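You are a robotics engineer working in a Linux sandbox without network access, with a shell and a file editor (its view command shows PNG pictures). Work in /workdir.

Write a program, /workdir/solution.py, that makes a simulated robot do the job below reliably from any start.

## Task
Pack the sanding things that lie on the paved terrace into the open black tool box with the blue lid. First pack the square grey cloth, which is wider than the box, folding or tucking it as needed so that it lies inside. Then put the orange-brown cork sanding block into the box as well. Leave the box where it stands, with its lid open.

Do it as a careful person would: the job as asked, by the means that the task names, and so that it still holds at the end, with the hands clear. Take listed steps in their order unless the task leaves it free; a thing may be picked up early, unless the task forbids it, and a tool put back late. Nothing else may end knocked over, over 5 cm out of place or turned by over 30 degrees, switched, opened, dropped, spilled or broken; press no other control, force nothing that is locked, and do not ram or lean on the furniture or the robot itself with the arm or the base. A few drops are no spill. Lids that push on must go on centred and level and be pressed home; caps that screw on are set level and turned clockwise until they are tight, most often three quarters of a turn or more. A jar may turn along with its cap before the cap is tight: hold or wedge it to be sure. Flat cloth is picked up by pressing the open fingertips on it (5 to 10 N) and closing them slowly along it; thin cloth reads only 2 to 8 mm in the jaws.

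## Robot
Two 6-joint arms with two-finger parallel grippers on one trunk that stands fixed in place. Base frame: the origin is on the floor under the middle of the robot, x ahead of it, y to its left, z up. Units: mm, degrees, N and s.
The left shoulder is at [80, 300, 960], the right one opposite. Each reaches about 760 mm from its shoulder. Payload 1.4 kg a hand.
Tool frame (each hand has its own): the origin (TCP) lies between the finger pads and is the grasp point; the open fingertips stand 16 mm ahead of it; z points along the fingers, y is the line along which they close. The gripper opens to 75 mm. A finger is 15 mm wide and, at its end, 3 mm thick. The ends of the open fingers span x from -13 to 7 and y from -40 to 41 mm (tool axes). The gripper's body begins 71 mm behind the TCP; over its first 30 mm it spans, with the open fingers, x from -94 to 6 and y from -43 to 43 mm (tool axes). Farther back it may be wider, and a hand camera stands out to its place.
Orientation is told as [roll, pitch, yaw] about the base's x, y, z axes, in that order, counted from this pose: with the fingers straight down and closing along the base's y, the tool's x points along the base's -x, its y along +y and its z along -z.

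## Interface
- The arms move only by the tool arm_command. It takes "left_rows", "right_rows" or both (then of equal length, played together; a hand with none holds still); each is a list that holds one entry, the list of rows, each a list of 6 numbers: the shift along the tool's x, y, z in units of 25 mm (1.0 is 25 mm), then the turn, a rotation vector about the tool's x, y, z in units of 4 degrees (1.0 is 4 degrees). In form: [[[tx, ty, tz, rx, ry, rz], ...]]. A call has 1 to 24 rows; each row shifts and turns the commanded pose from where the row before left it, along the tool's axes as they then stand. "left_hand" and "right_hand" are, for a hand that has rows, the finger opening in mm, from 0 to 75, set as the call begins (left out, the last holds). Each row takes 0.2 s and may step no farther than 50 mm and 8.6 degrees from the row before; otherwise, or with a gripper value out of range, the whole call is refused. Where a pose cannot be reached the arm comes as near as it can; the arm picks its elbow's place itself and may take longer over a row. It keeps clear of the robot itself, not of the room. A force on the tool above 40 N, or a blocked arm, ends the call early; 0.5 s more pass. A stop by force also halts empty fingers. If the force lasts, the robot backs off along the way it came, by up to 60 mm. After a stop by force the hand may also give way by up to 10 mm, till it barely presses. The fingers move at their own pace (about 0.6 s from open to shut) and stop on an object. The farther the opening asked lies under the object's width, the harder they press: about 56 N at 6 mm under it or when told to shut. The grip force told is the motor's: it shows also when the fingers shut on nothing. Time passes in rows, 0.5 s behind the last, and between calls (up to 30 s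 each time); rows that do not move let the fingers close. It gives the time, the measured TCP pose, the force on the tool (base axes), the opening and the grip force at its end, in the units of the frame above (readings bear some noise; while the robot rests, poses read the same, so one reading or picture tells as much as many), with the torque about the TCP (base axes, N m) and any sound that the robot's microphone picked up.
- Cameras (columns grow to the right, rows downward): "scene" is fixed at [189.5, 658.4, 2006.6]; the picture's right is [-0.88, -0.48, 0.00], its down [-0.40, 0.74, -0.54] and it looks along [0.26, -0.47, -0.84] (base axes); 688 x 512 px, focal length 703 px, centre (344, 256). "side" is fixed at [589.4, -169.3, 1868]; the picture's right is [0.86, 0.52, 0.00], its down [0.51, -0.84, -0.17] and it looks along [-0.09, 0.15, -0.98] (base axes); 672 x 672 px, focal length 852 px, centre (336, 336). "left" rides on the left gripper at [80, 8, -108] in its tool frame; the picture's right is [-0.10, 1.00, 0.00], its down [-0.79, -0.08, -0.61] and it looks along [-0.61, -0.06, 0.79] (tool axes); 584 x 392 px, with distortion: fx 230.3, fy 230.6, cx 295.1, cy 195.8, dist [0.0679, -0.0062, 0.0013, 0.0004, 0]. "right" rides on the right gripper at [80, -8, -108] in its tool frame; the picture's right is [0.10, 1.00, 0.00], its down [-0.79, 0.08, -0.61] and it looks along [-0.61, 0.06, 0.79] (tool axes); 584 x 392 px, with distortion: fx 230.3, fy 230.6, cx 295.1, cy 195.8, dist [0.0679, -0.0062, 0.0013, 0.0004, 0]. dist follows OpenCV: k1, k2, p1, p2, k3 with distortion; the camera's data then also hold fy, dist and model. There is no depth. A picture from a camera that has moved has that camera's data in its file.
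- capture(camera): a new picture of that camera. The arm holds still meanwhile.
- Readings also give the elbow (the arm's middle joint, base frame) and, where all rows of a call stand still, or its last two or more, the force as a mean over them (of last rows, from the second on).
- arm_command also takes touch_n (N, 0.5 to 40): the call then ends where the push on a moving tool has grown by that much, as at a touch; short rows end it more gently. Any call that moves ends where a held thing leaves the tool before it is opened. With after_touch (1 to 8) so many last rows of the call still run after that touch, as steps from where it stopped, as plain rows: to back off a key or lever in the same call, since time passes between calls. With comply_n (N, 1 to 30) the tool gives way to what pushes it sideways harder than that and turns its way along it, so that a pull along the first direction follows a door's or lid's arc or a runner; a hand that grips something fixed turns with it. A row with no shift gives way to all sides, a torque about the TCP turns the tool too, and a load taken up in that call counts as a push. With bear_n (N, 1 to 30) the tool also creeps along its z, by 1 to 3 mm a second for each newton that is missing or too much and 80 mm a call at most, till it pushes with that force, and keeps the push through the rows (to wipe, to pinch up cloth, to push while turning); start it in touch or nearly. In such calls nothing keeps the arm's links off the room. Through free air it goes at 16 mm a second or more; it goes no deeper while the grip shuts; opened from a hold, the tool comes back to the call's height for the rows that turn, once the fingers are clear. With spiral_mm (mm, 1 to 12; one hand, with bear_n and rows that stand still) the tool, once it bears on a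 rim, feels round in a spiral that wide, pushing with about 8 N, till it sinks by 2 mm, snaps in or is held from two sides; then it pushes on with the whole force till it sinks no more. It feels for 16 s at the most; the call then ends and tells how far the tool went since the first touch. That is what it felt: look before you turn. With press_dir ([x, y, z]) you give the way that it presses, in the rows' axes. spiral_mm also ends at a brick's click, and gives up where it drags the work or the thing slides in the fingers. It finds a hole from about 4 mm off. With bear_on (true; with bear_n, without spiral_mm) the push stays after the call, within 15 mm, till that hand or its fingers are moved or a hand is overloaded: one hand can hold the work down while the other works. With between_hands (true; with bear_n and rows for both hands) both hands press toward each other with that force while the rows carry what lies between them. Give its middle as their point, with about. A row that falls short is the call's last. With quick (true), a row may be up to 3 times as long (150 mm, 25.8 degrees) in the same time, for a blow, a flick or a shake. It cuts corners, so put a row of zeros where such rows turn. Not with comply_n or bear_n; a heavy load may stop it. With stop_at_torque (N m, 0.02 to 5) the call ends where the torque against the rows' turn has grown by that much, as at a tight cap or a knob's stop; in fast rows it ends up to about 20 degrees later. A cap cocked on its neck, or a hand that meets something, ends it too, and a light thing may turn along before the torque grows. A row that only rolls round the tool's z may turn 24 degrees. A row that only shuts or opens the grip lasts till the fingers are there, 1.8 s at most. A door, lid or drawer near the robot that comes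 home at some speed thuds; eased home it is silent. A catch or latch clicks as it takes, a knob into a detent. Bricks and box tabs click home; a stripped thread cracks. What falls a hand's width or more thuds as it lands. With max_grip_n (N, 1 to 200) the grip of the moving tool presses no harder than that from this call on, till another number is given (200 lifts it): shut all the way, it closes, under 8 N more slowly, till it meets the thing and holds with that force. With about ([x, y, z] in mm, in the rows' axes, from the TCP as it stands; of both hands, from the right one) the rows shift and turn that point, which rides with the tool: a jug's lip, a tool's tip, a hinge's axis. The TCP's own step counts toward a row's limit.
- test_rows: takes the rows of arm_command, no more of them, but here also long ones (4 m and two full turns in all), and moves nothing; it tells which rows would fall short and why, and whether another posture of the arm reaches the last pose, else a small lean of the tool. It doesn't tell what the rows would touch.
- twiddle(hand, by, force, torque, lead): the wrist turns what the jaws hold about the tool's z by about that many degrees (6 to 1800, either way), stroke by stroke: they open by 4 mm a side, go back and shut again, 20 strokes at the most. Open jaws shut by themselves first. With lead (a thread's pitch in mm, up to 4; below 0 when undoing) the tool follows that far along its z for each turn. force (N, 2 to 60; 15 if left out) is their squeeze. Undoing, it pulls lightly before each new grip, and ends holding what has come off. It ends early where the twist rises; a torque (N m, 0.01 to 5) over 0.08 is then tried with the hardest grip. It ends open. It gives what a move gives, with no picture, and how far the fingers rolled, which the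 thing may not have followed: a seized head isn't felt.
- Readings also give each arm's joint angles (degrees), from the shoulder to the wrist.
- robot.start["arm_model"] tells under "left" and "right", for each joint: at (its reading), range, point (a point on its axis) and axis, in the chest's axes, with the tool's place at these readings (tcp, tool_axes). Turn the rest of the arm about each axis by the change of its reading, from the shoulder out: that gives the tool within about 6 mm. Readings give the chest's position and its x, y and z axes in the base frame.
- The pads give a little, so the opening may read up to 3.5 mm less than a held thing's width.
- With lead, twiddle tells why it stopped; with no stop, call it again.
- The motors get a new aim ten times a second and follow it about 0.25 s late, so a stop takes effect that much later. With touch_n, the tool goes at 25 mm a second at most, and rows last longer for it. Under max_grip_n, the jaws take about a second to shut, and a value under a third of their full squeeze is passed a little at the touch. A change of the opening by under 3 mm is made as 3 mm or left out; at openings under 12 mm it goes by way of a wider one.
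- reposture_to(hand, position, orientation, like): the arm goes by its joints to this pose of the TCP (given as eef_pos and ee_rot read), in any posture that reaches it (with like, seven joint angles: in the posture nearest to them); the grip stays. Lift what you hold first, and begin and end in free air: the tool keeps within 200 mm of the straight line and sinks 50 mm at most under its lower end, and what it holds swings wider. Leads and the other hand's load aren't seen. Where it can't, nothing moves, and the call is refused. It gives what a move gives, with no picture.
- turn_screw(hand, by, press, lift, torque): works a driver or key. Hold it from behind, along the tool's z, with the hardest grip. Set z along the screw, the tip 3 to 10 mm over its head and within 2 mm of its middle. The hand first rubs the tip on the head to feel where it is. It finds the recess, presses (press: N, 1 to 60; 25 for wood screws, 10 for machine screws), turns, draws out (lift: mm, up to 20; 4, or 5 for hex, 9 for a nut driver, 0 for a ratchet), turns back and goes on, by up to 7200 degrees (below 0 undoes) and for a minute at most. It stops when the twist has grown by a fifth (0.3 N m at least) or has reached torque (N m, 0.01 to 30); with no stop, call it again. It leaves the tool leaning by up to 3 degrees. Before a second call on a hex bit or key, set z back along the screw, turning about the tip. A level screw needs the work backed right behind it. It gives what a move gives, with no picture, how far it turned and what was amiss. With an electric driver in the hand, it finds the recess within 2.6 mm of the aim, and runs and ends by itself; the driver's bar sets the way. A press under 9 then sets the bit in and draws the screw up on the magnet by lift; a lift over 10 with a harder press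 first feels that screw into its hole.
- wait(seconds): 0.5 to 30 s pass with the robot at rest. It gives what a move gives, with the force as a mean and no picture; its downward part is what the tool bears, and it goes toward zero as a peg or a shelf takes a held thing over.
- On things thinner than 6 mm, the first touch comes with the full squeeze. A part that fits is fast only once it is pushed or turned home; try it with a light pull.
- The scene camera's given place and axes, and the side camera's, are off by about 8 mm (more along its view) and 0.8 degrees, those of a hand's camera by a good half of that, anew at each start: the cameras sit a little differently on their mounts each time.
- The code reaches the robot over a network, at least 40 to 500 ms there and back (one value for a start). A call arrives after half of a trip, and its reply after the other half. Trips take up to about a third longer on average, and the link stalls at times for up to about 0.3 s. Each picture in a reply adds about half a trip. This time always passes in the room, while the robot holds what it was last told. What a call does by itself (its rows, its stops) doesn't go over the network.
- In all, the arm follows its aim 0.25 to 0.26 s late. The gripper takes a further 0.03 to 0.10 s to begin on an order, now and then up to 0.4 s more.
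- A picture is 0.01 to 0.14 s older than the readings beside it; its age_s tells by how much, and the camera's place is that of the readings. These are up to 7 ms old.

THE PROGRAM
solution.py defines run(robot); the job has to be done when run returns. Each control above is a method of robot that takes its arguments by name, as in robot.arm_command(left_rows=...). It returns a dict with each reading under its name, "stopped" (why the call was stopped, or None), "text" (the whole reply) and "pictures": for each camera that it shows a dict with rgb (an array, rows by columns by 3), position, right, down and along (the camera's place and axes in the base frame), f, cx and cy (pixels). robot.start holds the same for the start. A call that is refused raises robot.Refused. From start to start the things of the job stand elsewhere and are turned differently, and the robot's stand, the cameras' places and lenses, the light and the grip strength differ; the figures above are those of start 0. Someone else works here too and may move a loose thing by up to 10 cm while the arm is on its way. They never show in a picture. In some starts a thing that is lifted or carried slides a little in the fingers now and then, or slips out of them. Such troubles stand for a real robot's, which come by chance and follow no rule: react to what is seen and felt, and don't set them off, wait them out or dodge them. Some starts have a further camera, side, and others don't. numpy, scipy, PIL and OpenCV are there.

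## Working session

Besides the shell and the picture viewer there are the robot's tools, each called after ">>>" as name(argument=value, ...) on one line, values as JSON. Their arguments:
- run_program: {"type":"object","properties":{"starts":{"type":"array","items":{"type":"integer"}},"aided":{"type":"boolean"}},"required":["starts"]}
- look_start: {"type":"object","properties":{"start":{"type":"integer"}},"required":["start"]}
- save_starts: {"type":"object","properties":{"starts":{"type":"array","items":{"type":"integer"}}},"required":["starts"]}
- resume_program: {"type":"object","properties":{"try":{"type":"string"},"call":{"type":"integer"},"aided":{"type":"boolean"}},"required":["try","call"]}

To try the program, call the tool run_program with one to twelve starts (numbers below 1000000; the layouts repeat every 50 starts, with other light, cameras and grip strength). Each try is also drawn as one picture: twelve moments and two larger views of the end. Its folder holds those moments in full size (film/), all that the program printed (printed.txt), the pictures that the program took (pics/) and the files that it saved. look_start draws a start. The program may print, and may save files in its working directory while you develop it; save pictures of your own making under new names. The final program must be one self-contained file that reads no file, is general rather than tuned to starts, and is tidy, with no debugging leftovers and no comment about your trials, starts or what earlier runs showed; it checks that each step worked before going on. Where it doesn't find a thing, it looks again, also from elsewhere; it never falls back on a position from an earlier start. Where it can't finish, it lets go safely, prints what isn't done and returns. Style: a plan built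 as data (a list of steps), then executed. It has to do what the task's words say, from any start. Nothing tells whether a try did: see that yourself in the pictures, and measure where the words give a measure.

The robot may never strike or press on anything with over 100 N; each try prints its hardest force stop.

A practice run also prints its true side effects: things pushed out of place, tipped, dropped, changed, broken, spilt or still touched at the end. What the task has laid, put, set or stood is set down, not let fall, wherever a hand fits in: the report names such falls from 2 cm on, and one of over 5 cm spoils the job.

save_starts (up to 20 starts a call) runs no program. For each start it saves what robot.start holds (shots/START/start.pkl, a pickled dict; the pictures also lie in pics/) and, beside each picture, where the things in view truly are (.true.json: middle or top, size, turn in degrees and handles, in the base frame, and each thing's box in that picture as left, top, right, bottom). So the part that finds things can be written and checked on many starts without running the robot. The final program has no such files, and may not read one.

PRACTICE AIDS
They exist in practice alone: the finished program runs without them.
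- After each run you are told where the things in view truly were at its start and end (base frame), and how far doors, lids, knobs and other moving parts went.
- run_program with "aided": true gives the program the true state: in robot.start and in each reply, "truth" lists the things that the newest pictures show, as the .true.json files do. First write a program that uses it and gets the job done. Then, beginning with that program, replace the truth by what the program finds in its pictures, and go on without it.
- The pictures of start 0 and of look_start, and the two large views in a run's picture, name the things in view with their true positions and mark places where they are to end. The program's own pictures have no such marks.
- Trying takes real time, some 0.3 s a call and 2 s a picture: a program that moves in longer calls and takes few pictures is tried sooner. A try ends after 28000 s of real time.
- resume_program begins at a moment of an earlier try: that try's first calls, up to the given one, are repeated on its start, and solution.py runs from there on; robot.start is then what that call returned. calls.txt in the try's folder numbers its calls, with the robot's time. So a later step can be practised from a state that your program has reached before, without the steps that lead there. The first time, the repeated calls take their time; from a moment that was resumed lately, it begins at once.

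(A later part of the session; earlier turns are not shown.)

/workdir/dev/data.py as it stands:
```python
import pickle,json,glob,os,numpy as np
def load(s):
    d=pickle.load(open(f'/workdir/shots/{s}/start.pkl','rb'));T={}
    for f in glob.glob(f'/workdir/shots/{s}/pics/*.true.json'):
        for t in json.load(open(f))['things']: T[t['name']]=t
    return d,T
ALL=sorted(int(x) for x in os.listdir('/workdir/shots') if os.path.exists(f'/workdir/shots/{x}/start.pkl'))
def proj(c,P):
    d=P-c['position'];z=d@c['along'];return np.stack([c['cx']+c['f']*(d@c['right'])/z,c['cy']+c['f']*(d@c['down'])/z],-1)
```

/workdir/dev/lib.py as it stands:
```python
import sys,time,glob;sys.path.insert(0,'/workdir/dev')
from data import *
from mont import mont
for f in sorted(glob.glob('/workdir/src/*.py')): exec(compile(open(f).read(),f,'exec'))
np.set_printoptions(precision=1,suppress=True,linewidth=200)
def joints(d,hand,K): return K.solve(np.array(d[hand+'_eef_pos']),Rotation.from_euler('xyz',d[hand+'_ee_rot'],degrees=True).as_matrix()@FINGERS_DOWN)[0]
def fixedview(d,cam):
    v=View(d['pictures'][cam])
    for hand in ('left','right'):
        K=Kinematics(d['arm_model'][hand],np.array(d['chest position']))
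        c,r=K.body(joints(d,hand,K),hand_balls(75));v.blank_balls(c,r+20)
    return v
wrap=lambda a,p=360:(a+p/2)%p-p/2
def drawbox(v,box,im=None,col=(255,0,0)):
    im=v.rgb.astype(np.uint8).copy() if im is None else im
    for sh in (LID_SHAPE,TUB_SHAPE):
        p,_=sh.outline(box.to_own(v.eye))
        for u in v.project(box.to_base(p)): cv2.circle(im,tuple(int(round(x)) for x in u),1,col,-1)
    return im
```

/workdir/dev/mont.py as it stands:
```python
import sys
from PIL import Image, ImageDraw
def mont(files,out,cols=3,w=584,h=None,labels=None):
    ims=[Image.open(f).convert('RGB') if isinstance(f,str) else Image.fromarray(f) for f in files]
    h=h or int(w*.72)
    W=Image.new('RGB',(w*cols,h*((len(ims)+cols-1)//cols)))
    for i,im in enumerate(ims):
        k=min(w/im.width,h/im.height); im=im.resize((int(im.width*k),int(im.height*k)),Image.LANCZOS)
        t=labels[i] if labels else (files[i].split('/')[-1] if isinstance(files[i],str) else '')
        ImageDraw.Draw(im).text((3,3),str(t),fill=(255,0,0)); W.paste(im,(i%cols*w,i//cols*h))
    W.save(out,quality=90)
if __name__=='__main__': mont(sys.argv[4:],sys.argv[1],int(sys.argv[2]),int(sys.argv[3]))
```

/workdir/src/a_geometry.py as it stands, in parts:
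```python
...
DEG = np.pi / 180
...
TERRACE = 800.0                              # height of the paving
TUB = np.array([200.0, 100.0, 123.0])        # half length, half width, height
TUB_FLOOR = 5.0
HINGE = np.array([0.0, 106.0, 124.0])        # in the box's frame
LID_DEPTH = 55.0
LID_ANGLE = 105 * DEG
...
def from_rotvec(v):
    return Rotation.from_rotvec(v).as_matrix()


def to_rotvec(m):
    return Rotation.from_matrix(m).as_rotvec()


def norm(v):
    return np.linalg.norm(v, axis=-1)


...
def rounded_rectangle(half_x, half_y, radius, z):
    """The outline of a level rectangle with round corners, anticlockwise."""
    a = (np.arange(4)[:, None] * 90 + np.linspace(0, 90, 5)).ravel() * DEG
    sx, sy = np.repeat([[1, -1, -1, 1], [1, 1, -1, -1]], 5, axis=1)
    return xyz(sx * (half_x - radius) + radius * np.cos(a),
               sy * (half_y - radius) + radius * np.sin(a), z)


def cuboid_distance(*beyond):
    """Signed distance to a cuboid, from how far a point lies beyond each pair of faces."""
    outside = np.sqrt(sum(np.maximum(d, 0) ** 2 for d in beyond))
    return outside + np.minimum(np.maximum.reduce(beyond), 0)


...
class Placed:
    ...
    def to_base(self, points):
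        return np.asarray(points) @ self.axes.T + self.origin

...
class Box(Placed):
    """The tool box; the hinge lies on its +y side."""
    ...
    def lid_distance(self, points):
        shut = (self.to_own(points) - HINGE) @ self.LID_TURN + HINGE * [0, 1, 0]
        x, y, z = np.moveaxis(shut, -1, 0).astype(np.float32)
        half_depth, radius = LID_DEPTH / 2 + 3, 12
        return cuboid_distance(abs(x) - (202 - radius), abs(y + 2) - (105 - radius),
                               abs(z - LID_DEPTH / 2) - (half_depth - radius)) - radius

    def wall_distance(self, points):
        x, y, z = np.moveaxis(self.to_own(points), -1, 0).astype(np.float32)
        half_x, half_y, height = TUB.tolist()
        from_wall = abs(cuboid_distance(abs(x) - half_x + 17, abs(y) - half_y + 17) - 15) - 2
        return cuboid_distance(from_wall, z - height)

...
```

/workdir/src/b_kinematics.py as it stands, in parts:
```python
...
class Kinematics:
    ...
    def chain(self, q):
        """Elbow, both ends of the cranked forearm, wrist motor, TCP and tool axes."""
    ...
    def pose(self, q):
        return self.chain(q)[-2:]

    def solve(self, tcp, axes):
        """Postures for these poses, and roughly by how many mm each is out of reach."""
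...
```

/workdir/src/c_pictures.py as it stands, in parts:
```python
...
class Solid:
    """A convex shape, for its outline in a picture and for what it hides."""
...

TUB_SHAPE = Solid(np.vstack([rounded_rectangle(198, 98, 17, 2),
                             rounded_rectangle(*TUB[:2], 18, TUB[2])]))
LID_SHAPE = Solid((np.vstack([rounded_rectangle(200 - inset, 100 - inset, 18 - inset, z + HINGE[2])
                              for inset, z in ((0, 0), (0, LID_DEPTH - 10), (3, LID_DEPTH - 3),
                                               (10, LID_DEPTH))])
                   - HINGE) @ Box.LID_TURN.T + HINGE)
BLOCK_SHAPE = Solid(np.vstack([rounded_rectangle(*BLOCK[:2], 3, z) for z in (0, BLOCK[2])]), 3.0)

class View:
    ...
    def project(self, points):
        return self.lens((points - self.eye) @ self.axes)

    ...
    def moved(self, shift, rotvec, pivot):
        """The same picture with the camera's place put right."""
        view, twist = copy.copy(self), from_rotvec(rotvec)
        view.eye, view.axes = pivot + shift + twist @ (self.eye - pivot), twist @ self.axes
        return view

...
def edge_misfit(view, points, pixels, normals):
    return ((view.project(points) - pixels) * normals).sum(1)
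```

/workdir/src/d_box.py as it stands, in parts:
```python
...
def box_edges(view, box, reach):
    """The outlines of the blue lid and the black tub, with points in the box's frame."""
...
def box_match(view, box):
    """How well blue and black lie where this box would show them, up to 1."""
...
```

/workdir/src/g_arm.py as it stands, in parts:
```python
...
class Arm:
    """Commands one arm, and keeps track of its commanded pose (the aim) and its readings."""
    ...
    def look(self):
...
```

```bash
cd /workdir; cat >> src/d_box.py <<'E'
def register(view, box, tcp):
    """Corrects a hand camera's pose until it sees the box where it is believed to stand.

    Returns the corrected view, the correction (shift, turn about the TCP) and its weight matrix.
    """
    simplex = np.vstack([np.zeros(3), 0.08 * np.eye(3)])
    swing = minimize(lambda w: -box_match(view.moved(0, w, view.eye), box), simplex[0],
                     method="Nelder-Mead", options={"initial_simplex": simplex, "maxfev": 60}).x
    fix = np.r_[np.cross(swing, tcp - view.eye), swing]
    spread = np.array([25, 25, 10, 0.06, 0.06, 0.06])
    for reach in (30, 20, 12, 7, 4, 3):
        points, pixels, normals = box_edges(view.moved(fix[:3], fix[3:], tcp), box, reach)
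        points = box.to_base(points)
        fit = least_squares(
            lambda p: np.r_[edge_misfit(view.moved(p[:3], p[3:], tcp), points, pixels, normals),
                            p / spread * reach / 3],
            fix, loss="cauchy", f_scale=reach / 3, x_scale=spread)
        fix = fit.x
    return view.moved(fix[:3], fix[3:], tcp), fix, fit.jac.T @ fit.jac


E
cd dev; cat > t_reg.py <<'E'
from lib import *
class Rb:
    def capture(s,camera): return {'pictures':{camera:s.pic}}
def views(run):
    start,parked,fixed,out=pickle.load(open(f'../runs/{run}/views.pkl','rb'))
    b={t['name']:t for t in start['truth']}['tool box'];box=Box(*b['centre'][:2],b['yaw']*DEG)
    r=Rb();r.start=start
    for h,rd,pic in out:
        A=Arm(r,h);A.reading=rd;r.pic=pic;yield A,A.look(),box
if __name__=='__main__':
  ims=[]
  for run in sys.argv[1:]:
    for A,v,box in views(run):
        p,R=A.pose();w,fix,W=register(v,box,p);q=A.kin.solve(p,R)[0];q2=A.kin.solve(p+fix[:3],from_rotvec(fix[3:])@R)[0]
        print(len(ims),A.name[0],(q/DEG).round().astype(int),'d',fix[:3],'rot',fix[3:]/DEG,'tool',fix[3:]@R/DEG,'dq',(q2-q)/DEG,round(box_match(w,box),2))
        ims.append(drawbox(w,box))
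  mont(ims[::4][:12],'../pics/a.jpg',4,400,270,labels=list(range(0,100,4)))
E
rm ../pics/a.jpg; python3 t_reg.py 006_start28 006_start47 006_start12
```

```text
0 l [ -51  -16  119   21   39 -105] d [ 3.  -2.6 19. ] rot [-2.8  1.1 -0.3] tool [-0.3 -1.7 -2.5] dq [ 0.8  0.7 -5.7  4.9 -2.3  2.1] 0.96
1 l [-53 -12 122  33  51 -56] d [ 1.6 -1.6 14.9] rot [-3.6  0.2 -0.9] tool [ 0.3 -2.7 -2.5] dq [ 0.9 -1.8 -2.6  1.7 -3.   0.1] 0.97
2 l [-37 -23 124  25  16 -55] d [  0.5 -17.5   9.2] rot [-2.5 -2.3 -0.7] tool [-2.1 -2.6 -1.1] dq [-2.7  0.5 -0.4 -2.9  1.4  1.7] 0.97
3 l [-21  18  72  52  -3 -19] d [ 4.4 -4.3  7.7] rot [-2.4 -3.  -1. ] tool [ 0.3 -3.9  0.3] dq [ 0.3 -1.9  2.5 -4.2 -1.7 -0.3] 0.98
4 l [-24  16  76  57  13  23] d [ 0.  -4.  10.8] rot [-1.8 -3.2  0.3] tool [ 1.5 -3.2 -1.2] dq [-0.5 -2.7  2.3 -3.1  0.1  0.8] 0.95
5 l [ -6 -27 125  34 -22  42] d [ 4.4  6.2 16.3] rot [-1.  -2.6 -0.6] tool [ 2.4 -1.3  0.9] dq [ 2.5 -0.3 -2.   0.2 -2.9 -1.6] 0.98
6 l [ 11 -17 133  23 -62  53] d [9.  1.8 5.8] rot [ 0.2 -2.4 -0.8] tool [1.  0.2 2.3] dq [ 0.1  1.7 -2.  -1.2 -0.8 -1. ] 0.98
7 l [ 17   9 106  39 -60  62] d [11.7  9.1  7.7] rot [ 0.4 -0.8 -1.3] tool [-0.4  0.7  1.4] dq [ 0.8  3.9 -6.8  5.6 -0.7 -4. ] 0.96
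8 l [ -6 -10 111  33 -38  63] d [10.2  9.3 17.4] rot [-0.7 -1.1 -0.9] tool [1.2 0.6 0.9] dq [ 2.4  2.5 -5.5  3.4 -2.9 -2.5] 0.97
9 l [ -1   3 117  31 -51  80] d [13.8  4.2  7.7] rot [ 0.1 -1.5 -1.6] tool [-0.1  0.7  2.1] dq [ 0.9  3.4 -5.6  3.6 -1.1 -3.7] 0.94
10 r [   6   14  109  -14   51 -107] d [ 25.5  -9.8 -11.9] rot [1.5 0.5 3.9] tool [1.3 4.  0.4] dq [-2.3  8.4 -7.8  0.7  6.3  1. ] 0.9
11 r [  5  -4 122  21  50 -71] d [ 22.5 -11.1  -5.2] rot [1.4 0.4 4.2] tool [ 0.6  4.3 -1.2] dq [-3.   9.  -8.3  6.1  5.5  8.1] 0.93
12 r [ 24   0  97  28  15 -36] d [ 7.5 -8.6 -1.3] rot [-0.6  0.7  2.6] tool [-0.8  2.2 -1.4] dq [-2.5  2.3 -2.9  2.6  3.9  3.4] 0.95
13 r [ 50  -5  85  53 -19 -18] d [ 10.6 -13.8   0.5] rot [-1.1  1.4  3.2] tool [-2.1  1.8 -2.4] dq [-4.7  0.3 -1.2  1.2  6.   5.4] 0.97
14 r [ 49   8  75  59 -46   5] d [20.8 -9.8  3.6] rot [-1.2  3.7  3. ] tool [-3.5  1.2 -3.2] dq [-4.6  2.6 -5.2  1.6  6.2  6.5] 0.95
15 r [ 27   8  88  40 -14  16] d [-19.8   9.9   3.4] rot [-2.6  0.1 -0.9] tool [ 1.9  1.6 -1.3] dq [ 4.1 -1.3  0.4  2.8 -5.  -2.1] 0.9
16 r [17 39 39 60 25 44] d [ 3.8  9.4 -1.1] rot [-1.5  0.9  1.6] tool [-1.5  1.3 -1.3] dq [  1.   10.1 -19.5  11.2  -0.5   1.3] 0.92
17 r [ 0 29 58 67 18 49] d [-53.    3.7  59.7] rot [-6.2  3.8 -5.7] tool [3.1 8.  3.4] dq [  4.   -2.9 -11.8  17.3  -9.6  -6.3] 0.98
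18 r [ 45 -16 130   1 -31  78] d [19.3 -9.3 -7.2] rot [-1.2  1.2  3.1] tool [-1.4 -2.5 -2. ] dq [-5.6  1.1  0.2 -1.4  7.9  4.2] 0.95
19 r [25 -7 99 40 -1 84] d [14.   7.3 -9.9] rot [-0.9  1.2  2.4] tool [-1.6 -1.4 -1.8] dq [-0.7  3.7 -2.  -0.2  2.1  2.3] 0.96
20 l [-10   8  64  56 -32 -72] d [  1.5 -13.1  -6.9] rot [ 1.  -0.6 -0.6] tool [0.2 0.3 1.2] dq [-2.3 -0.2  2.2 -2.4  2.   0.2] 0.95
21 l [  8  11  87  21 -36 -67] d [-10.2  -6.1  -4.9] rot [ 1.3 -3.9 -0.9] tool [-2.2 -1.4  3.3] dq [-0.6 -4.2  8.8 -8.   0.  -1.1] 1.0
22 l [  2  40  34  75 -39 -36] d [ 3.3 -4.6 -6.4] rot [ 0.2 -0.1 -1.3] tool [0.8 0.3 1. ] dq [-0.5  1.2 -0.6 -0.1 -0.2 -1. ] 0.99
23 l [  0  19  69  45 -31 -26] d [ 7.9 -0.7 -5.5] rot [ 0.5  1.1 -1.8] tool [1.6 1.1 0.8] dq [ 0.1  3.7 -4.8  3.2 -0.9 -1.9] 0.96
24 r [ -6  31  70  34  73 -79] d [ 3.3 -7.2 -4.5] rot [ 1.3  1.6 -0.5] tool [-0.6  0.4  2. ] dq [-0.9  0.7  0.6 -1.2  1.1 -1.7] 0.96
25 r [16 40 38 60 26 44] d [-2.7 13.8  2.7] rot [-0.   0.1 -1.7] tool [1.2 0.4 1.2] dq [ 2.   0.  -0.5 -0.8 -2.5 -3.1] 0.89
26 r [ 0 29 58 67 19 49] d [-0.5  6.9  2.6] rot [ 0.2  0.4 -1.5] tool [0.3 0.3 1.5] dq [ 1.   0.2 -0.9  0.4 -0.9 -2.5] 0.99
27 r [10 31 44 48 20 65] d [-5.3  5.8 -1.4] rot [ 1.2  0.5 -1.7] tool [0.6 0.5 1.9] dq [ 1.1 -1.9  3.5 -2.2 -1.7 -2.7] 0.97
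28 r [-15   7 132 -46  75 105] d [-12.7   7.7   2.7] rot [ 0.9  0.9 -0.8] tool [0.2 0.9 1.2] dq [ 1.  -3.5  3.7 -1.6 -1.8 -2.6] 0.98
29 l [  11  -15  101   76  -55 -106] d [13.7  9.3  1.7] rot [-2.6 -0.4 -4. ] tool [ 1.3 -4.3  1.6] dq [  3.6   7.8  -6.1   9.   -4.2 -12.6] 0.97
30 l [ -51  -16  119   21   39 -105] d [-4.7 -6.2 -1.2] rot [ 5.3  2.6 -2.4] tool [ 2.4 -1.9  5.5] dq [-1.1  1.  -2.8  5.9 -0.3 -2.4] 0.97
31 l [-54  -5 121  56  51 -75] d [-2.1  3.2 -2.8] rot [ 1.9  4.2 -1.9] tool [ 1.9 -2.1  4.1] dq [ 0.7 -0.6 -0.3  2.2 -2.6 -3.5] 0.97
32 l [-25 -16  91  79 -22 -65] d [ 6.8 -3.2  0.6] rot [-0.8  1.  -4.3] tool [ 2.8 -2.   2.9] dq [ 2.1  3.1 -2.7  2.5 -3.8 -5.8] 0.96
33 l [-14   4  92  61 -44  29] d [ 2.3  9.  11.5] rot [-0.5 -0.5 -2.2] tool [0.6 1.3 1.8] dq [ 1.8  2.1 -5.   5.9 -1.8 -5.1] 0.94
34 l [-47   3  80  65  -8  48] d [-1.6  8.8  5.6] rot [ 1.2  0.  -2.7] tool [-0.5  1.4  2.6] dq [ 1.   0.6 -2.7  3.6 -1.2 -3.7] 0.92
35 l [ 11 -16 133  24 -62  53] d [ 6.1 -2.4 -1.4] rot [-0.4 -1.8 -1.2] tool [1.1 0.8 1.7] dq [-0.6  1.7  0.1 -3.6 -1.   0.1] 0.98
36 l [-37  -6  91  60 -18  65] d [ 8.8  9.3 10.9] rot [ 0.9  1.7 -2.4] tool [-1.5  2.4  1.2] dq [ 3.2  4.1 -7.5  6.9 -3.2 -4.9] 0.94
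37 l [ 10  22  75  80 -69  75] d [3.2 6.7 1.7] rot [-1.2 -1.7 -0.5] tool [0.5 1.4 1.5] dq [ 1.   2.1 -2.4  2.8 -1.6 -4.2] 0.95
38 l [-52 -25 110  77  28 104] d [  2.2 -12.4  18.6] rot [3.8 5.  0.8] tool [-6.1 -0.1  1.7] dq [ -0.6   9.7 -12.7  10.   -1.3   2. ] 0.97
39 r [  5  -5 122  21  49 -71] d [16.2 15.4 -7.5] rot [-1.2  1.8 -0.4] tool [ 1.8 -0.5  1.2] dq [ 2.9  4.4 -3.3 -1.1 -2.9 -2.7] 0.93
40 r [ 49   7  76  79  -1 -49] d [6.1 3.1 0.5] rot [-2.8  1.1 -1.6] tool [3.1 0.8 1.1] dq [ 0.2  4.4 -5.9  4.4 -1.4 -1.4] 0.97
41 r [ 11 -10 102  46  49 -22] d [ 25.4  -7.9 -12.4] rot [0.7 2.2 2.8] tool [-1.6  3.2  0.7] dq [-3.   8.5 -5.7  4.1  4.5  6.2] 0.97
42 r [23 21 62 74 -6 21] d [ 0.3  0.2 -8. ] rot [-0.8 -0.7 -0.6] tool [1.2 0.1 0.2] dq [ 0.5 -1.   3.5 -2.8 -1.4 -0.6] 0.99
43 r [ 34 -19 111  46  24  41] d [ 17.   -8.6 -15. ] rot [-0.   0.9  1.6] tool [-1.8 -0.1 -0.5] dq [-4.8  3.   0.6 -0.7  4.5  5. ] 0.96
44 r [ -2 -37 124  32  32  42] d [ 24.1  -0.8 -12.9] rot [0.9 1.6 1.5] tool [-2.2 -0.2  0.9] dq [-1.5  6.4 -0.6 -3.6  3.   0.9] 0.96
45 r [ 55 -29 124  62 -27  82] d [-42.9  17.9  19.9] rot [-5.3 -2.3 -5.1] tool [-2.9  7.   1.2] dq [ 18.2   9.   -8.9  17.3 -10.1 -25.4] 0.98
46 r [25 -7 98 41 -1 84] d [15.7  1.2 -9.5] rot [-0.2  3.7  0.4] tool [-3.5 -0.8  0.7] dq [-1.7  5.4 -5.3  3.4  2.4  0.5] 0.91
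47 r [ -1 -20 121  17  58  95] d [11.2 21.6 -9.1] rot [ 0.   2.8 -0. ] tool [-1.5 -0.1  2.3] dq [ 4.8  3.2 -1.1 -2.7 -4.2 -4.1] 0.93
48 r [ 45 -21 111  34 -14 106] d [ 7.6 -0.7 -8.9] rot [-1.2  0.8  0.2] tool [-1.2 -0.4 -0.7] dq [-1.4  1.3  0.3 -0.6  1.2  1.2] 0.85
```

View /workdir/pics/a.jpg

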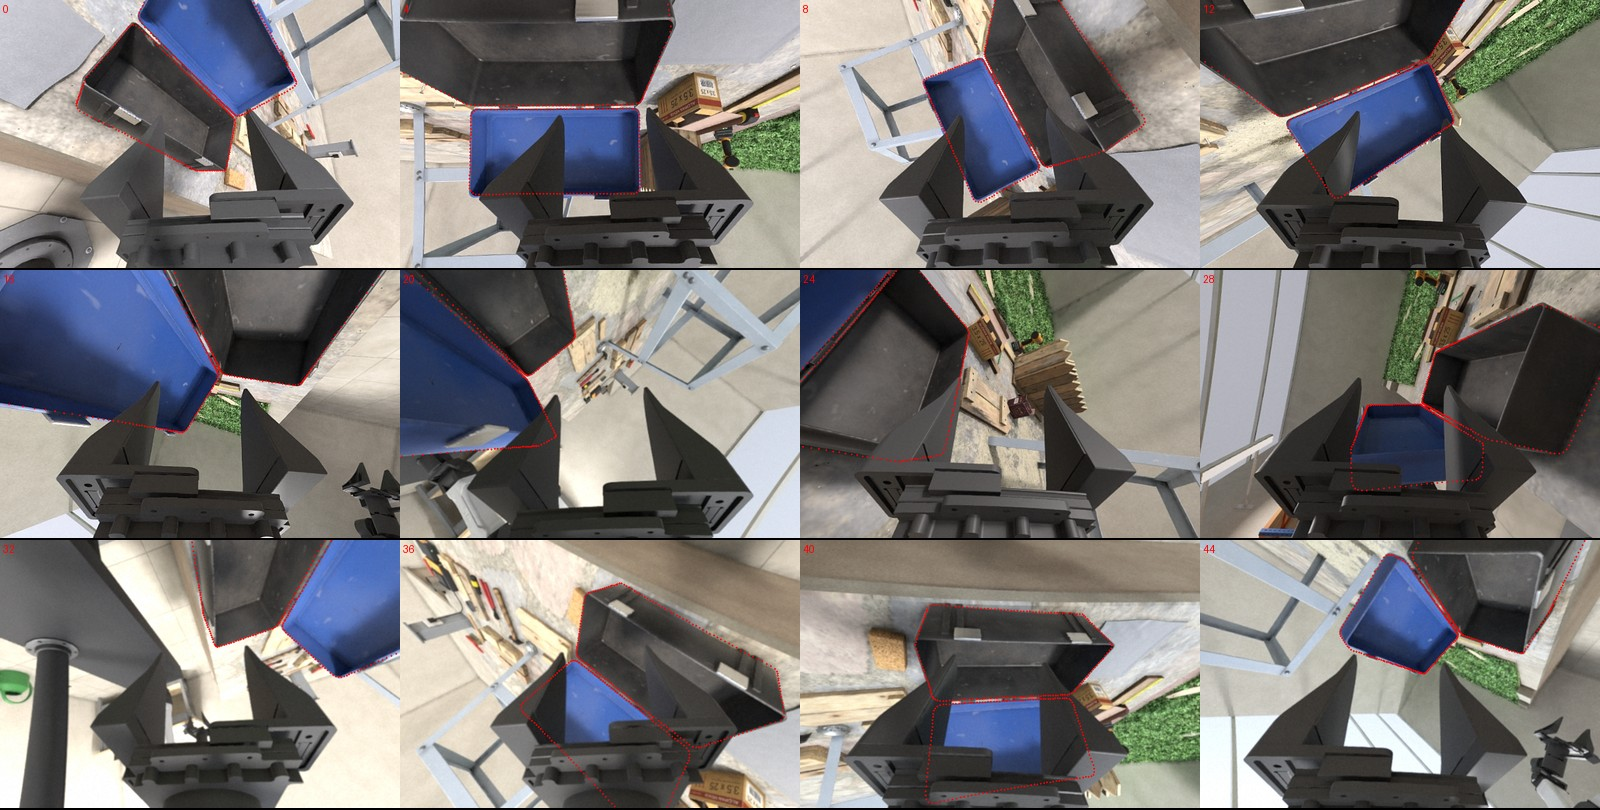

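```bash
cd /workdir/dev; cat > calib.py <<'E'
import lib
from lib import *
from t_reg import views
names='tx ty+ ty- tz tr bx by+ by- bz lx ly+ ly- lz0 lz1 lr le'.split()
P=np.array([200,100,100,123,18,198,98,98,2,200,100,100,0,55,18,10.])
def corners(P):
    tx,typ,tym,tz,tr,bx,byp,bym,bz,lx,lyp,lym,lz0,lz1,lr,le=P
    rr=lambda x,yp,ym,r,z:rounded_rectangle(x,(yp+ym)/2,r,z)+[0,(yp-ym)/2,0]
    tub=np.vstack([rr(bx,byp,bym,tr,bz),rr(tx,typ,tym,tr,tz)])
    lid=np.vstack([rr(lx-i,lyp-i,lym-i,max(lr-i,2),z+124) for i,z in ((0,lz0),(0,lz1-le),(.3*le,lz1-.3*le),(le,lz1))])
    return tub,(lid-HINGE)@Box.LID_TURN.T+HINGE
V=[]
for run in sys.argv[1:]:
    for A,v,box in views(run):
        p=A.pose()[0];w,fix,_=register(v,box,p)
        if norm(fix[:3])<35: V.append([v,box,p,fix,np.array([15,15,15,.04,.04,.04])])
for s in ALL[::2]:
    d,T=load(s);b=T['tool box'];box=Box(*b['centre'][:2],b['yaw']*DEG)
    for cam in ('scene','side'):
        v=fixedview(d,cam);w,fix,_=register(v,box,v.eye);V.append([v,box,v.eye,fix,np.array([7,7,7,.01,.01,.01])])
for it in range(5):
    tub,lid=corners(P);lib.TUB_SHAPE,lib.LID_SHAPE=Solid(tub),Solid(lid);C=np.vstack([tub,lid])
    dC=np.stack([(np.vstack(corners(P+.01*e))-C)/.01 for e in np.eye(len(P))],-1)
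    M=np.vstack([lib.TUB_SHAPE.marks,lib.LID_SHAPE.marks]);dM=[]
    for pt,al,_,_ in M:
        t=(C-pt)@al;on=norm(C-pt-t[:,None]*al)<1e-3;a=np.argmin(np.where(on&(t>0),t,1e9));b=np.argmin(np.where(on&(t<0),-t,1e9))
        dM.append((dC[a]*-t[b]+dC[b]*t[a])/(t[a]-t[b]))
    dM=np.array(dM);H=np.eye(len(P))*.05;H[0,0]=1e4;g=np.zeros(len(P));res=[]
    for e in V:
        v,box,p,fix,sp=e
        pts,px,nr=box_edges(v.moved(fix[:3],fix[3:],p),box,4);B=box.to_base(pts)
        f=lambda x,B=B:edge_misfit(v.moved(x[:3],x[3:],p),B,px,nr)
        for _ in range(4):
            r=f(fix);J=np.stack([(f(fix+k*sp*.01)-r)/.01 for k in np.eye(6)],1);w=1/(1+(r/.7)**2)
            Hx=J.T@(w[:,None]*J)+np.eye(6);fix=fix-sp*np.linalg.solve(Hx,J.T@(w*r)+fix/sp)
        e[3]=fix;r=f(fix);res.append(r)
        G=np.stack([f(fix,B+.1*box.axes[:,k])-r for k in range(3)],1)*10
        Jp=np.einsum('nk,nkp->np',G,dM[np.argmin(norm(pts[:,None]-M[:,0]),1)])
        X=J.T@(w[:,None]*Jp);H+=Jp.T@(w[:,None]*Jp)-X.T@np.linalg.solve(Hx,X);g+=Jp.T@(w*r)
    P=P-1.3*np.linalg.solve(H,g);print(np.percentile(abs(np.concatenate(res[:45])),[50,75,90]).round(2).tolist(),P)
print(dict(zip(names,zip(P.round(1).tolist(),np.sqrt(np.diag(np.linalg.inv(H))).round(1).tolist()))))
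ims=[]
for k in (4,16,23,12):
    v,box,p,fix,sp=V[k];w=v.moved(fix[:3],fix[3:],p);im=cv2.resize((255*(v.rgb/255)**.6).astype(np.uint8),None,fx=2,fy=2,interpolation=cv2.INTER_CUBIC)
    pts,px,nr=box_edges(w,box,4)
    for a,b in zip(w.project(box.to_base(pts)),px): cv2.circle(im,tuple(int(x) for x in a*2+1),2,(255,0,0),-1);cv2.circle(im,tuple(int(x) for x in b*2+1),1,(0,255,0),-1)
    ims.append(im[:600])
mont(ims,'../pics/a.jpg',2,900,463)
E
rm ../pics/a.jpg; python3 calib.py 006_start28 006_start47 006_start12
```

```text
[0.49, 1.04, 1.97] [200.  102.3 100.5 113.4  13.  196.8  98.1  97.6  -1.1 200.6 110.8  96.3   4.4  60.1  16.6  13.4]
[0.28, 0.57, 1.21] [200.  103.3 100.5 109.8  11.1 196.1  99.1  97.1  -5.  201.1 114.1  94.5   6.   62.   16.4  15.4]
[0.29, 0.57, 1.16] [200.  104.6  99.5 108.5   9.7 196.1 100.2  95.9  -4.2 201.4 115.   94.3   7.5  63.5  15.9  16.1]
[0.29, 0.58, 1.37] [200.  105.7  98.6 108.6   7.7 195.6 100.7  94.2  -4.7 201.6 115.   94.9   8.5  64.4  15.8  16.4]
[0.29, 0.59, 1.44] [200.  106.1  98.1 108.3   6.6 195.1 101.2  93.5  -4.8 201.7 115.3  94.9   9.   64.8  15.8  16.5]
{'tx': (200.0, 0.0), 'ty+': (106.1, 0.9), 'ty-': (98.1, 0.9), 'tz': (108.3, 0.9), 'tr': (6.6, 0.4), 'bx': (195.1, 0.4), 'by+': (101.2, 1.0), 'by-': (93.5, 1.0), 'bz': (-4.8, 4.5), 'lx': (201.7, 0.1), 'ly+': (115.3, 0.9), 'ly-': (94.9, 0.9), 'lz0': (9.0, 0.9), 'lz1': (64.8, 0.9), 'lr': (15.8, 0.2), 'le': (16.5, 0.3)}
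```

View /workdir/pics/a.jpg

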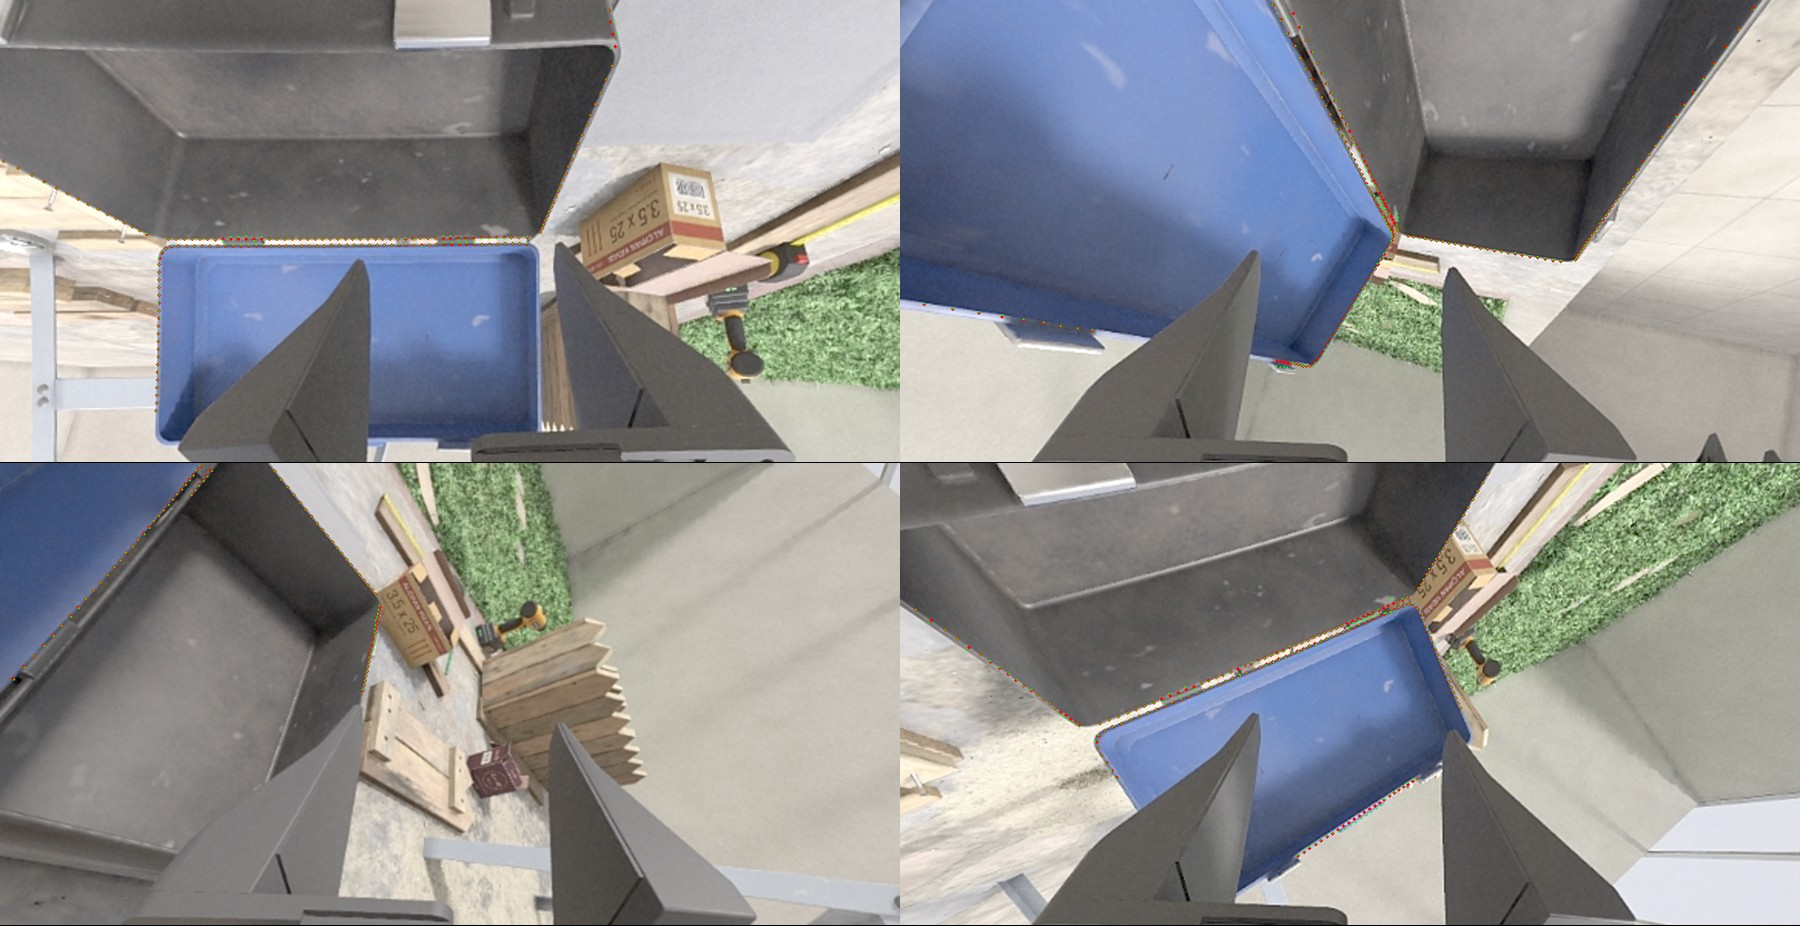

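```bash
cd /workdir/dev; python3 - <<'E'
s=open('calib.py').read()
s=s.replace("names='tx ty+ ty- tz tr bx by+ by- bz lx ly+ ly- lz0 lz1 lr le'","names='tx ty tz tr bx by lx ly lz0 lz1 lr le lt'")
s=s.replace("P=np.array([200,100,100,123,18,198,98,98,2,200,100,100,0,55,18,10.])","P=np.array([200,102,120,12,196,98,201,104,1,57,16,12.,2])")
s=s.replace("tx,typ,tym,tz,tr,bx,byp,bym,bz,lx,lyp,lym,lz0,lz1,lr,le=P","tx,typ,tz,tr,bx,byp,lx,lyp,lz0,lz1,lr,le,lt=P;tym,bym,lym,bz=typ,byp,lyp,2")
s=s.replace("((0,lz0),(0,lz1-le),(.3*le,lz1-.3*le),(le,lz1))","((0,lz0),(lt,lz1-le),(lt+.3*le,lz1-.3*le),(lt+le,lz1))").replace("1.3*np","1.0*np")
s=s[:s.index("ims=[]")]+"for e in V[:47]: print(e[3][:3],e[3][3:]/DEG,end=' | ')\n"
open('calib.py','w').write(s)
s=open('../src/c_pictures.py').read()
i=s.index("TUB_SHAPE =");j=s.index("BLOCK_SHAPE =")
s=s[:i]+'''TUB_SHAPE = Solid(np.vstack([rounded_rectangle(*(TUB[:2] - 4), 12, 2),
                             rounded_rectangle(*TUB[:2], 12, TUB[2])]))
LID_SHAPE = Solid((np.vstack([rounded_rectangle(*(LID[:2] - inset), 17 - inset, HINGE[2] + z)
                              for inset, z in ((0, 1), (1, LID[2] - 13), (5, LID[2] - 4),
                                               (14, LID[2]))])
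                   - HINGE) @ Box.LID_TURN.T + HINGE)
'''+s[j:]
open('../src/c_pictures.py','w').write(s)
s=open('../src/a_geometry.py').read()
s=s.replace("[200.0, 100.0, 123.0]","[200.0, 102.0, 120.0]").replace("LID_DEPTH = 55.0","LID = np.array([201.0, 104.0, 57.0])         # half length, half width, depth")
i=s.index("        half_depth, radius");j=s.index("    def wall_distance")
s=s[:i]+'''        half_x, half_y, depth = LID.tolist()
        shell = cuboid_distance(abs(x) - half_x + 5, abs(y + 2) - half_y + 3,
                                abs(z - depth / 2) - depth / 2 + 5) - 5
        handle = cuboid_distance(abs(x) - 90, abs(y) - 20, abs(z - depth) - 28)
        return np.minimum(shell, handle)

'''+s[j:]
s=s.replace("abs(x) - half_x + 17, abs(y) - half_y + 17) - 15) - 2","abs(x) - half_x + 12, abs(y) - half_y + 12) - 9) - 3")
open('../src/a_geometry.py','w').write(s)
E
python3 calib.py 006_start28 006_start47 006_start12
```

```text
[0.4, 0.55, 1.32] [200.  102.1 119.7  10.8 195.8  97.8 201.4 104.7   1.5  57.2  15.5  12.7   2.2]
[0.3, 0.6, 1.31] [200.  102.1 119.6  10.2 195.7  97.7 201.5 105.1   1.8  57.2  14.8  12.4   2.5]
[0.34, 0.58, 1.41] [200.  102.1 119.5   8.9 195.2  97.3 201.7 105.3   2.   57.2  14.5  12.5   2.6]
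[0.38, 0.55, 1.43] [200.  102.1 119.5   8.  194.7  97.2 201.7 105.4   2.1  57.3  14.4  12.5   2.6]
[0.4, 0.54, 1.47] [200.  102.1 119.5   7.3 194.3  97.1 201.7 105.4   2.2  57.4  14.3  12.6   2.7]
{'tx': (200.0, 0.0), 'ty': (102.1, 0.0), 'tz': (119.5, 0.1), 'tr': (7.3, 0.4), 'bx': (194.3, 0.3), 'by': (97.1, 0.3), 'lx': (201.7, 0.1), 'ly': (105.4, 0.1), 'lz0': (2.2, 0.1), 'lz1': (57.4, 0.2), 'lr': (14.3, 0.2), 'le': (12.6, 0.4), 'lt': (2.7, 0.1)}
[-19.   -0.4   3. ] [-3.4 -2.5 -0.2] | [-19.4  -6.   -1.9] [-3.3 -3.1 -0.1] | [-17.4  -3.1  12.4] [-2.5 -2.4 -0.2] | [ -8.7 -11.    8.2] [-1.3 -3.5  1. ] | [-1.8 -3.8  7.2] [-1.9 -3.2  0.3] | [-11.4  -1.8  12.1] [-0.5 -3.5  0.9] | [-0.9 17.4  2.6] [-0.3 -2.8 -1.4] | [-11.8   4.1   5.7] [ 1.  -2.5  0.8] | [-7.8  3.1  9. ] [-0.5 -3.1  0.7] | [-9.2  0.8  1.5] [ 0.3 -3.4  0.7] | [ 3.8 -6.2 -7.9] [ 0.2 -0.9  1.2] | [ 3.4 -4.3 -7.6] [ 0.6 -0.8  2.1] | [-6.5  1.7 -5.1] [-1.5 -0.4  0.7] | [-3.7 -3.5 -6.3] [-1.8  0.1  1.8] | [ 0.7 -1.8 -3.2] [-1.7  1.5  1.5] | [-10.3   2.5  -2.7] [-1.8  0.6  0.8] | [-2.7  1.6 -2.3] [-1.5 -0.4  1.2] | [-7.7 -3.9  6. ] [-1.1  1.2  0.8] | [ 3.4 -1.9 -7.5] [-2.1  0.4  1.2] | [ 0.3 -6.1 -4.4] [-1.2  0.6  1.9] | [ 4.3 -3.9 -4.2] [ 0.9  0.1 -0.7] | [ 1.9 -0.4 -5.8] [ 1.1 -1.4 -1.2] | [  8.5   0.8 -10.2] [-0.1  0.2 -2. ] | [ 3.8  0.5 -7.3] [ 0.7  0.3 -1.5] | [ 1.3 -9.7 -3.8] [ 1.   1.2 -0.5] | [ 3.2 -1.6 -1.3] [ 0.9  1.  -1.2] | [-0.4 -0.5 -0.2] [ 0.9  0.5 -1.4] | [-2.2 -0.8 -5.2] [ 1.6  0.7 -1.5] | [-12.    1.    2.3] [ 0.8  0.9 -0.7] | [ 1.3 21.6  3.3] [-2.5 -0.9 -3. ] | [-6.5 -1.8 -1.8] [ 4.1  2.6 -2.5] | [-7.   3.5 -7.8] [ 1.8  3.4 -1.8] | [-9.5 -0.2  1.8] [-0.4  0.  -2.8] | [ 2.  10.5  7.2] [-1.  -0.2 -1.9] | [-4.   7.5  3.1] [ 1.4  0.1 -2.6] | [-6.8 15.7  2.9] [-0.5 -1.6 -1.4] | [-2.   9.6  4.4] [ 1.   0.2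 -2.3] | [-0.5 14.   4.6] [-1.2 -2.1 -0.4] | [-6.6  0.9  5.4] [ 3.   2.9 -1.2] | [ 11.3  -5.2 -10.4] [-0.2  1.6  0.7] | [-2.1  0.8 -7.6] [-2.4 -0.2 -1.4] | [ 0.8  1.7 -6.4] [-0.9  1.3 -0.1] | [ 2.3 -2.9 -7.6] [-1.2  0.8 -0.5] | [  4.6 -15.5 -11.2] [-0.6  1.1  0.7] | [-0.6 -1.1 -8.1] [ 0.1  1.  -0.7] | [-1.9 -7.1 -4.9] [-1.5 -0.5 -0.5] | [ 2.6 -2.8 -9.3] [-0.6  0.7  0. ] | 
```

```bash
cd /workdir/dev; python3 - <<'E'
s=open('../src/c_pictures.py').read()
s=s.replace("(TUB[:2] - 4), 12, 2)","(TUB[:2] - 4.5), 11, 2)").replace("TUB[:2], 12, TUB","TUB[:2], 11, TUB").replace("((0, 1), (1, LID[2] - 13), (5, LID[2] - 4)","((0, 2), (2.5, LID[2] - 13), (6, LID[2] - 4)").replace("(14, LID[2])","(15, LID[2])").replace("17 - inset","16 - inset")
open('../src/c_pictures.py','w').write(s)
s=open('../src/a_geometry.py').read()
s=s.replace("LID = np.array([201.0, 104.0, 57.0])","LID = np.array([201.5, 105.0, 57.0])")
open('../src/a_geometry.py','w').write(s)
E
cat > t_joint.py <<'E'
from lib import *
from t_reg import views
for run in sys.argv[1:]:
  for hand in ('left','right'):
    D=[]
    for A,v,box in views(run):
        if A.name!=hand: continue
        p,R=A.pose();w,fix,W=register(v,box,p);K=A.kin
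        D.append((K.solve(p,R)[0],p,R,fix,np.linalg.inv(W)))
    def model(x,q,p,R):
        a,b,c,m,t,_=K.chain(q);rad=lambda u:norm((u-K.base)[:2])
        sag=np.array([0,x[12]*(rad(a)+rad(c)+rad(t))/1200,x[13]*(rad(c)+rad(t)-2*rad(a))/500,x[14]*(rad(t)-rad(c))/200,0,0])
        p2,R2=K.pose(q+x[:6]+sag);return np.r_[p2+R2@x[6:9]-p,to_rotvec(R2@from_rotvec(x[9:12])@R.T)]
    for name,sp in (('joints',[.03]*6+[3]*3+[.006]*3+[1e-6]*3),('+sag',[.03]*6+[3]*3+[.006]*3+[.02]*3),('+toolrot',[.03]*6+[3]*3+[.04]*3+[.02]*3)):
        sp=np.array(sp)
        Ls=[np.linalg.inv(np.linalg.cholesky(4*C+np.diag([1,1,1,.004,.004,.004])**2)) for *_,C in D]
        f=lambda x:np.r_[np.concatenate([L@(model(x,q,p,R)-fix) for L,(q,p,R,fix,C) in zip(Ls,D)]),x/sp]
        r=least_squares(f,np.zeros(15),x_scale=sp,loss='soft_l1');x=r.x
        res=np.array([model(x,q,p,R)-fix for q,p,R,fix,C in D])
        print(run,hand,name,round(r.cost),'dq',x[:6]/DEG,'cam',x[6:9],x[9:12]/DEG,'sag',x[12:]/DEG)
        if name=='+sag':print('      res',norm(res[:,:3]),norm(res[:,3:])/DEG)
E
python3 t_joint.py 006_start28 006_start47 006_start12
```

```text
006_start28 left joints 34 dq [-0.6 -1.1  2.5 -4.6  0.2  0.8] cam [  0.   -2.  -14.2] [-0.1 -0.2 -0. ] sag [ 0.  0. -0.]
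006_start28 left +sag 26 dq [-0.5 -3.   2.7 -4.2  0.   0.7] cam [ -2.   -2.2 -11.8] [-0.1 -0.2 -0. ] sag [ 2.1  0.2 -0.3]
      res [ 2.2  4.5 10.4  6.3  6.4  6.3 17.   4.1  3.2 10.1] [0.4 0.6 0.8 1.  0.6 0.7 2.1 0.7 0.6 1.2]
006_start28 left +toolrot 25 dq [-0.5 -3.1  2.7 -4.1  0.   0.6] cam [ -1.9  -2.4 -11.6] [-0.1 -0.3 -0.1] sag [ 2.2  0.2 -0.3]
006_start28 right joints 19 dq [-0.3  0.1  0.4  0.4  0.5  1.9] cam [ 0.1  1.3 -0.4] [-0.2  0.1 -0.1] sag [-0.  0.  0.]
006_start28 right +sag 17 dq [-0.2  0.8 -0.1  0.4  0.4  1.8] cam [ 1.2  1.4 -0.9] [-0.2  0.  -0.1] sag [-0.6  0.1  0.2]
      res [11.2 13.2  3.8  3.6  4.9  9.7  5.2 12.   8.9  5.2] [1.6 2.1 0.7 0.4 0.7 1.  0.8 2.2 1.  0.8]
006_start28 right +toolrot 17 dq [-0.2  0.7 -0.1  0.4  0.4  0.6] cam [ 1.1  0.4 -1. ] [-0.2  0.1 -1.3] sag [-0.6  0.1  0.2]
006_start47 left joints 7 dq [ 0.   1.1 -0.3  0.2 -0.7 -1.6] cam [-0.5  2.7  0.7] [0.1 0.3 0. ] sag [ 0. -0. -0.]
006_start47 left +sag 7 dq [ 0.1  0.9 -0.   0.1 -0.8 -1.7] cam [-0.8  2.2  0.7] [0.1 0.3 0. ] sag [ 0.3 -0.3  0.1]
      res [3.  5.6 3.8 3.7] [0.5 2.2 0.6 0.4]
006_start47 left +toolrot 6 dq [ 0.2  0.8  0.1 -0.3 -1.1 -1. ] cam [-0.7  2.5  0.8] [0.1 0.7 0.7] sag [ 0.4 -0.3  0.3]
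006_start47 right joints 12 dq [-0.4 -0.7  1.3 -0.5  0.2 -1.3] cam [-3.9 -0.3  1.8] [0.2 0.1 0. ] sag [0. 0. 0.]
006_start47 right +sag 10 dq [-0.5 -2.3  0.8 -0.9  0.2 -1.5] cam [-4.2 -0.3  1.5] [0.1 0.1 0. ] sag [1.5 0.8 0.1]
      res [9.7 2.2 0.4 3.6 5.1] [0.8 0.3 0.4 0.6 0.6]
006_start47 right +toolrot 10 dq [-0.5 -2.3  0.8 -0.9  0.2 -0.6] cam [-4.3  0.3  1.5] [0.1 0.1 0.9] sag [1.5 0.8 0.1]
006_start12 left joints 25 dq [ 1.   0.4 -0.3  1.9 -1.9 -3.4] cam [-3.4 -2.1 -7.9] [-0.  -0.4  0.1] sag [-0. -0.  0.]
006_start12 left +sag 24 dq [ 1.   0.5 -0.3  1.7 -1.9 -3.4] cam [-3.7 -2.1 -7.7] [-0.1 -0.3  0.1] sag [-0.4  0.   0.5]
      res [21.7  4.9  6.4  4.6  7.6  3.3  8.1  3.   1.3 15.3] [2.1 0.8 1.  0.6 1.3 0.5 1.3 0.4 0.3 2.5]
006_start12 left +toolrot 23 dq [ 1.   0.6 -0.4  1.7 -1.9 -0.9] cam [-3.3 -0.6 -7.6] [-0.1 -0.4  2.5] sag [-0.3  0.   0.4]
006_start12 right joints 27 dq [-0.   0.8 -0.4  1.2 -0.8 -0.1] cam [0.7 0.6 4.7] [ 0.2 -0.3 -0. ] sag [-0. -0.  0.]
006_start12 right +sag 26 dq [-0.   0.8 -0.5  1.1 -0.7 -0.1] cam [0.7 0.2 5.5] [ 0.3 -0.3  0. ] sag [-0.  -0.1  0.5]
      res [12.9  3.5  3.4  3.7 21.6  1.2  5.2  1.2  4.3  4.1] [1.7 1.3 1.1 0.6 2.  0.5 0.9 0.5 0.6 0.7]
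006_start12 right +toolrot 25 dq [-0.   0.8 -0.5  1.1 -0.7 -0.1] cam [0.9 0.3 5.6] [ 0.4 -0.4  0. ] sag [-0.  -0.1  0.5]
```

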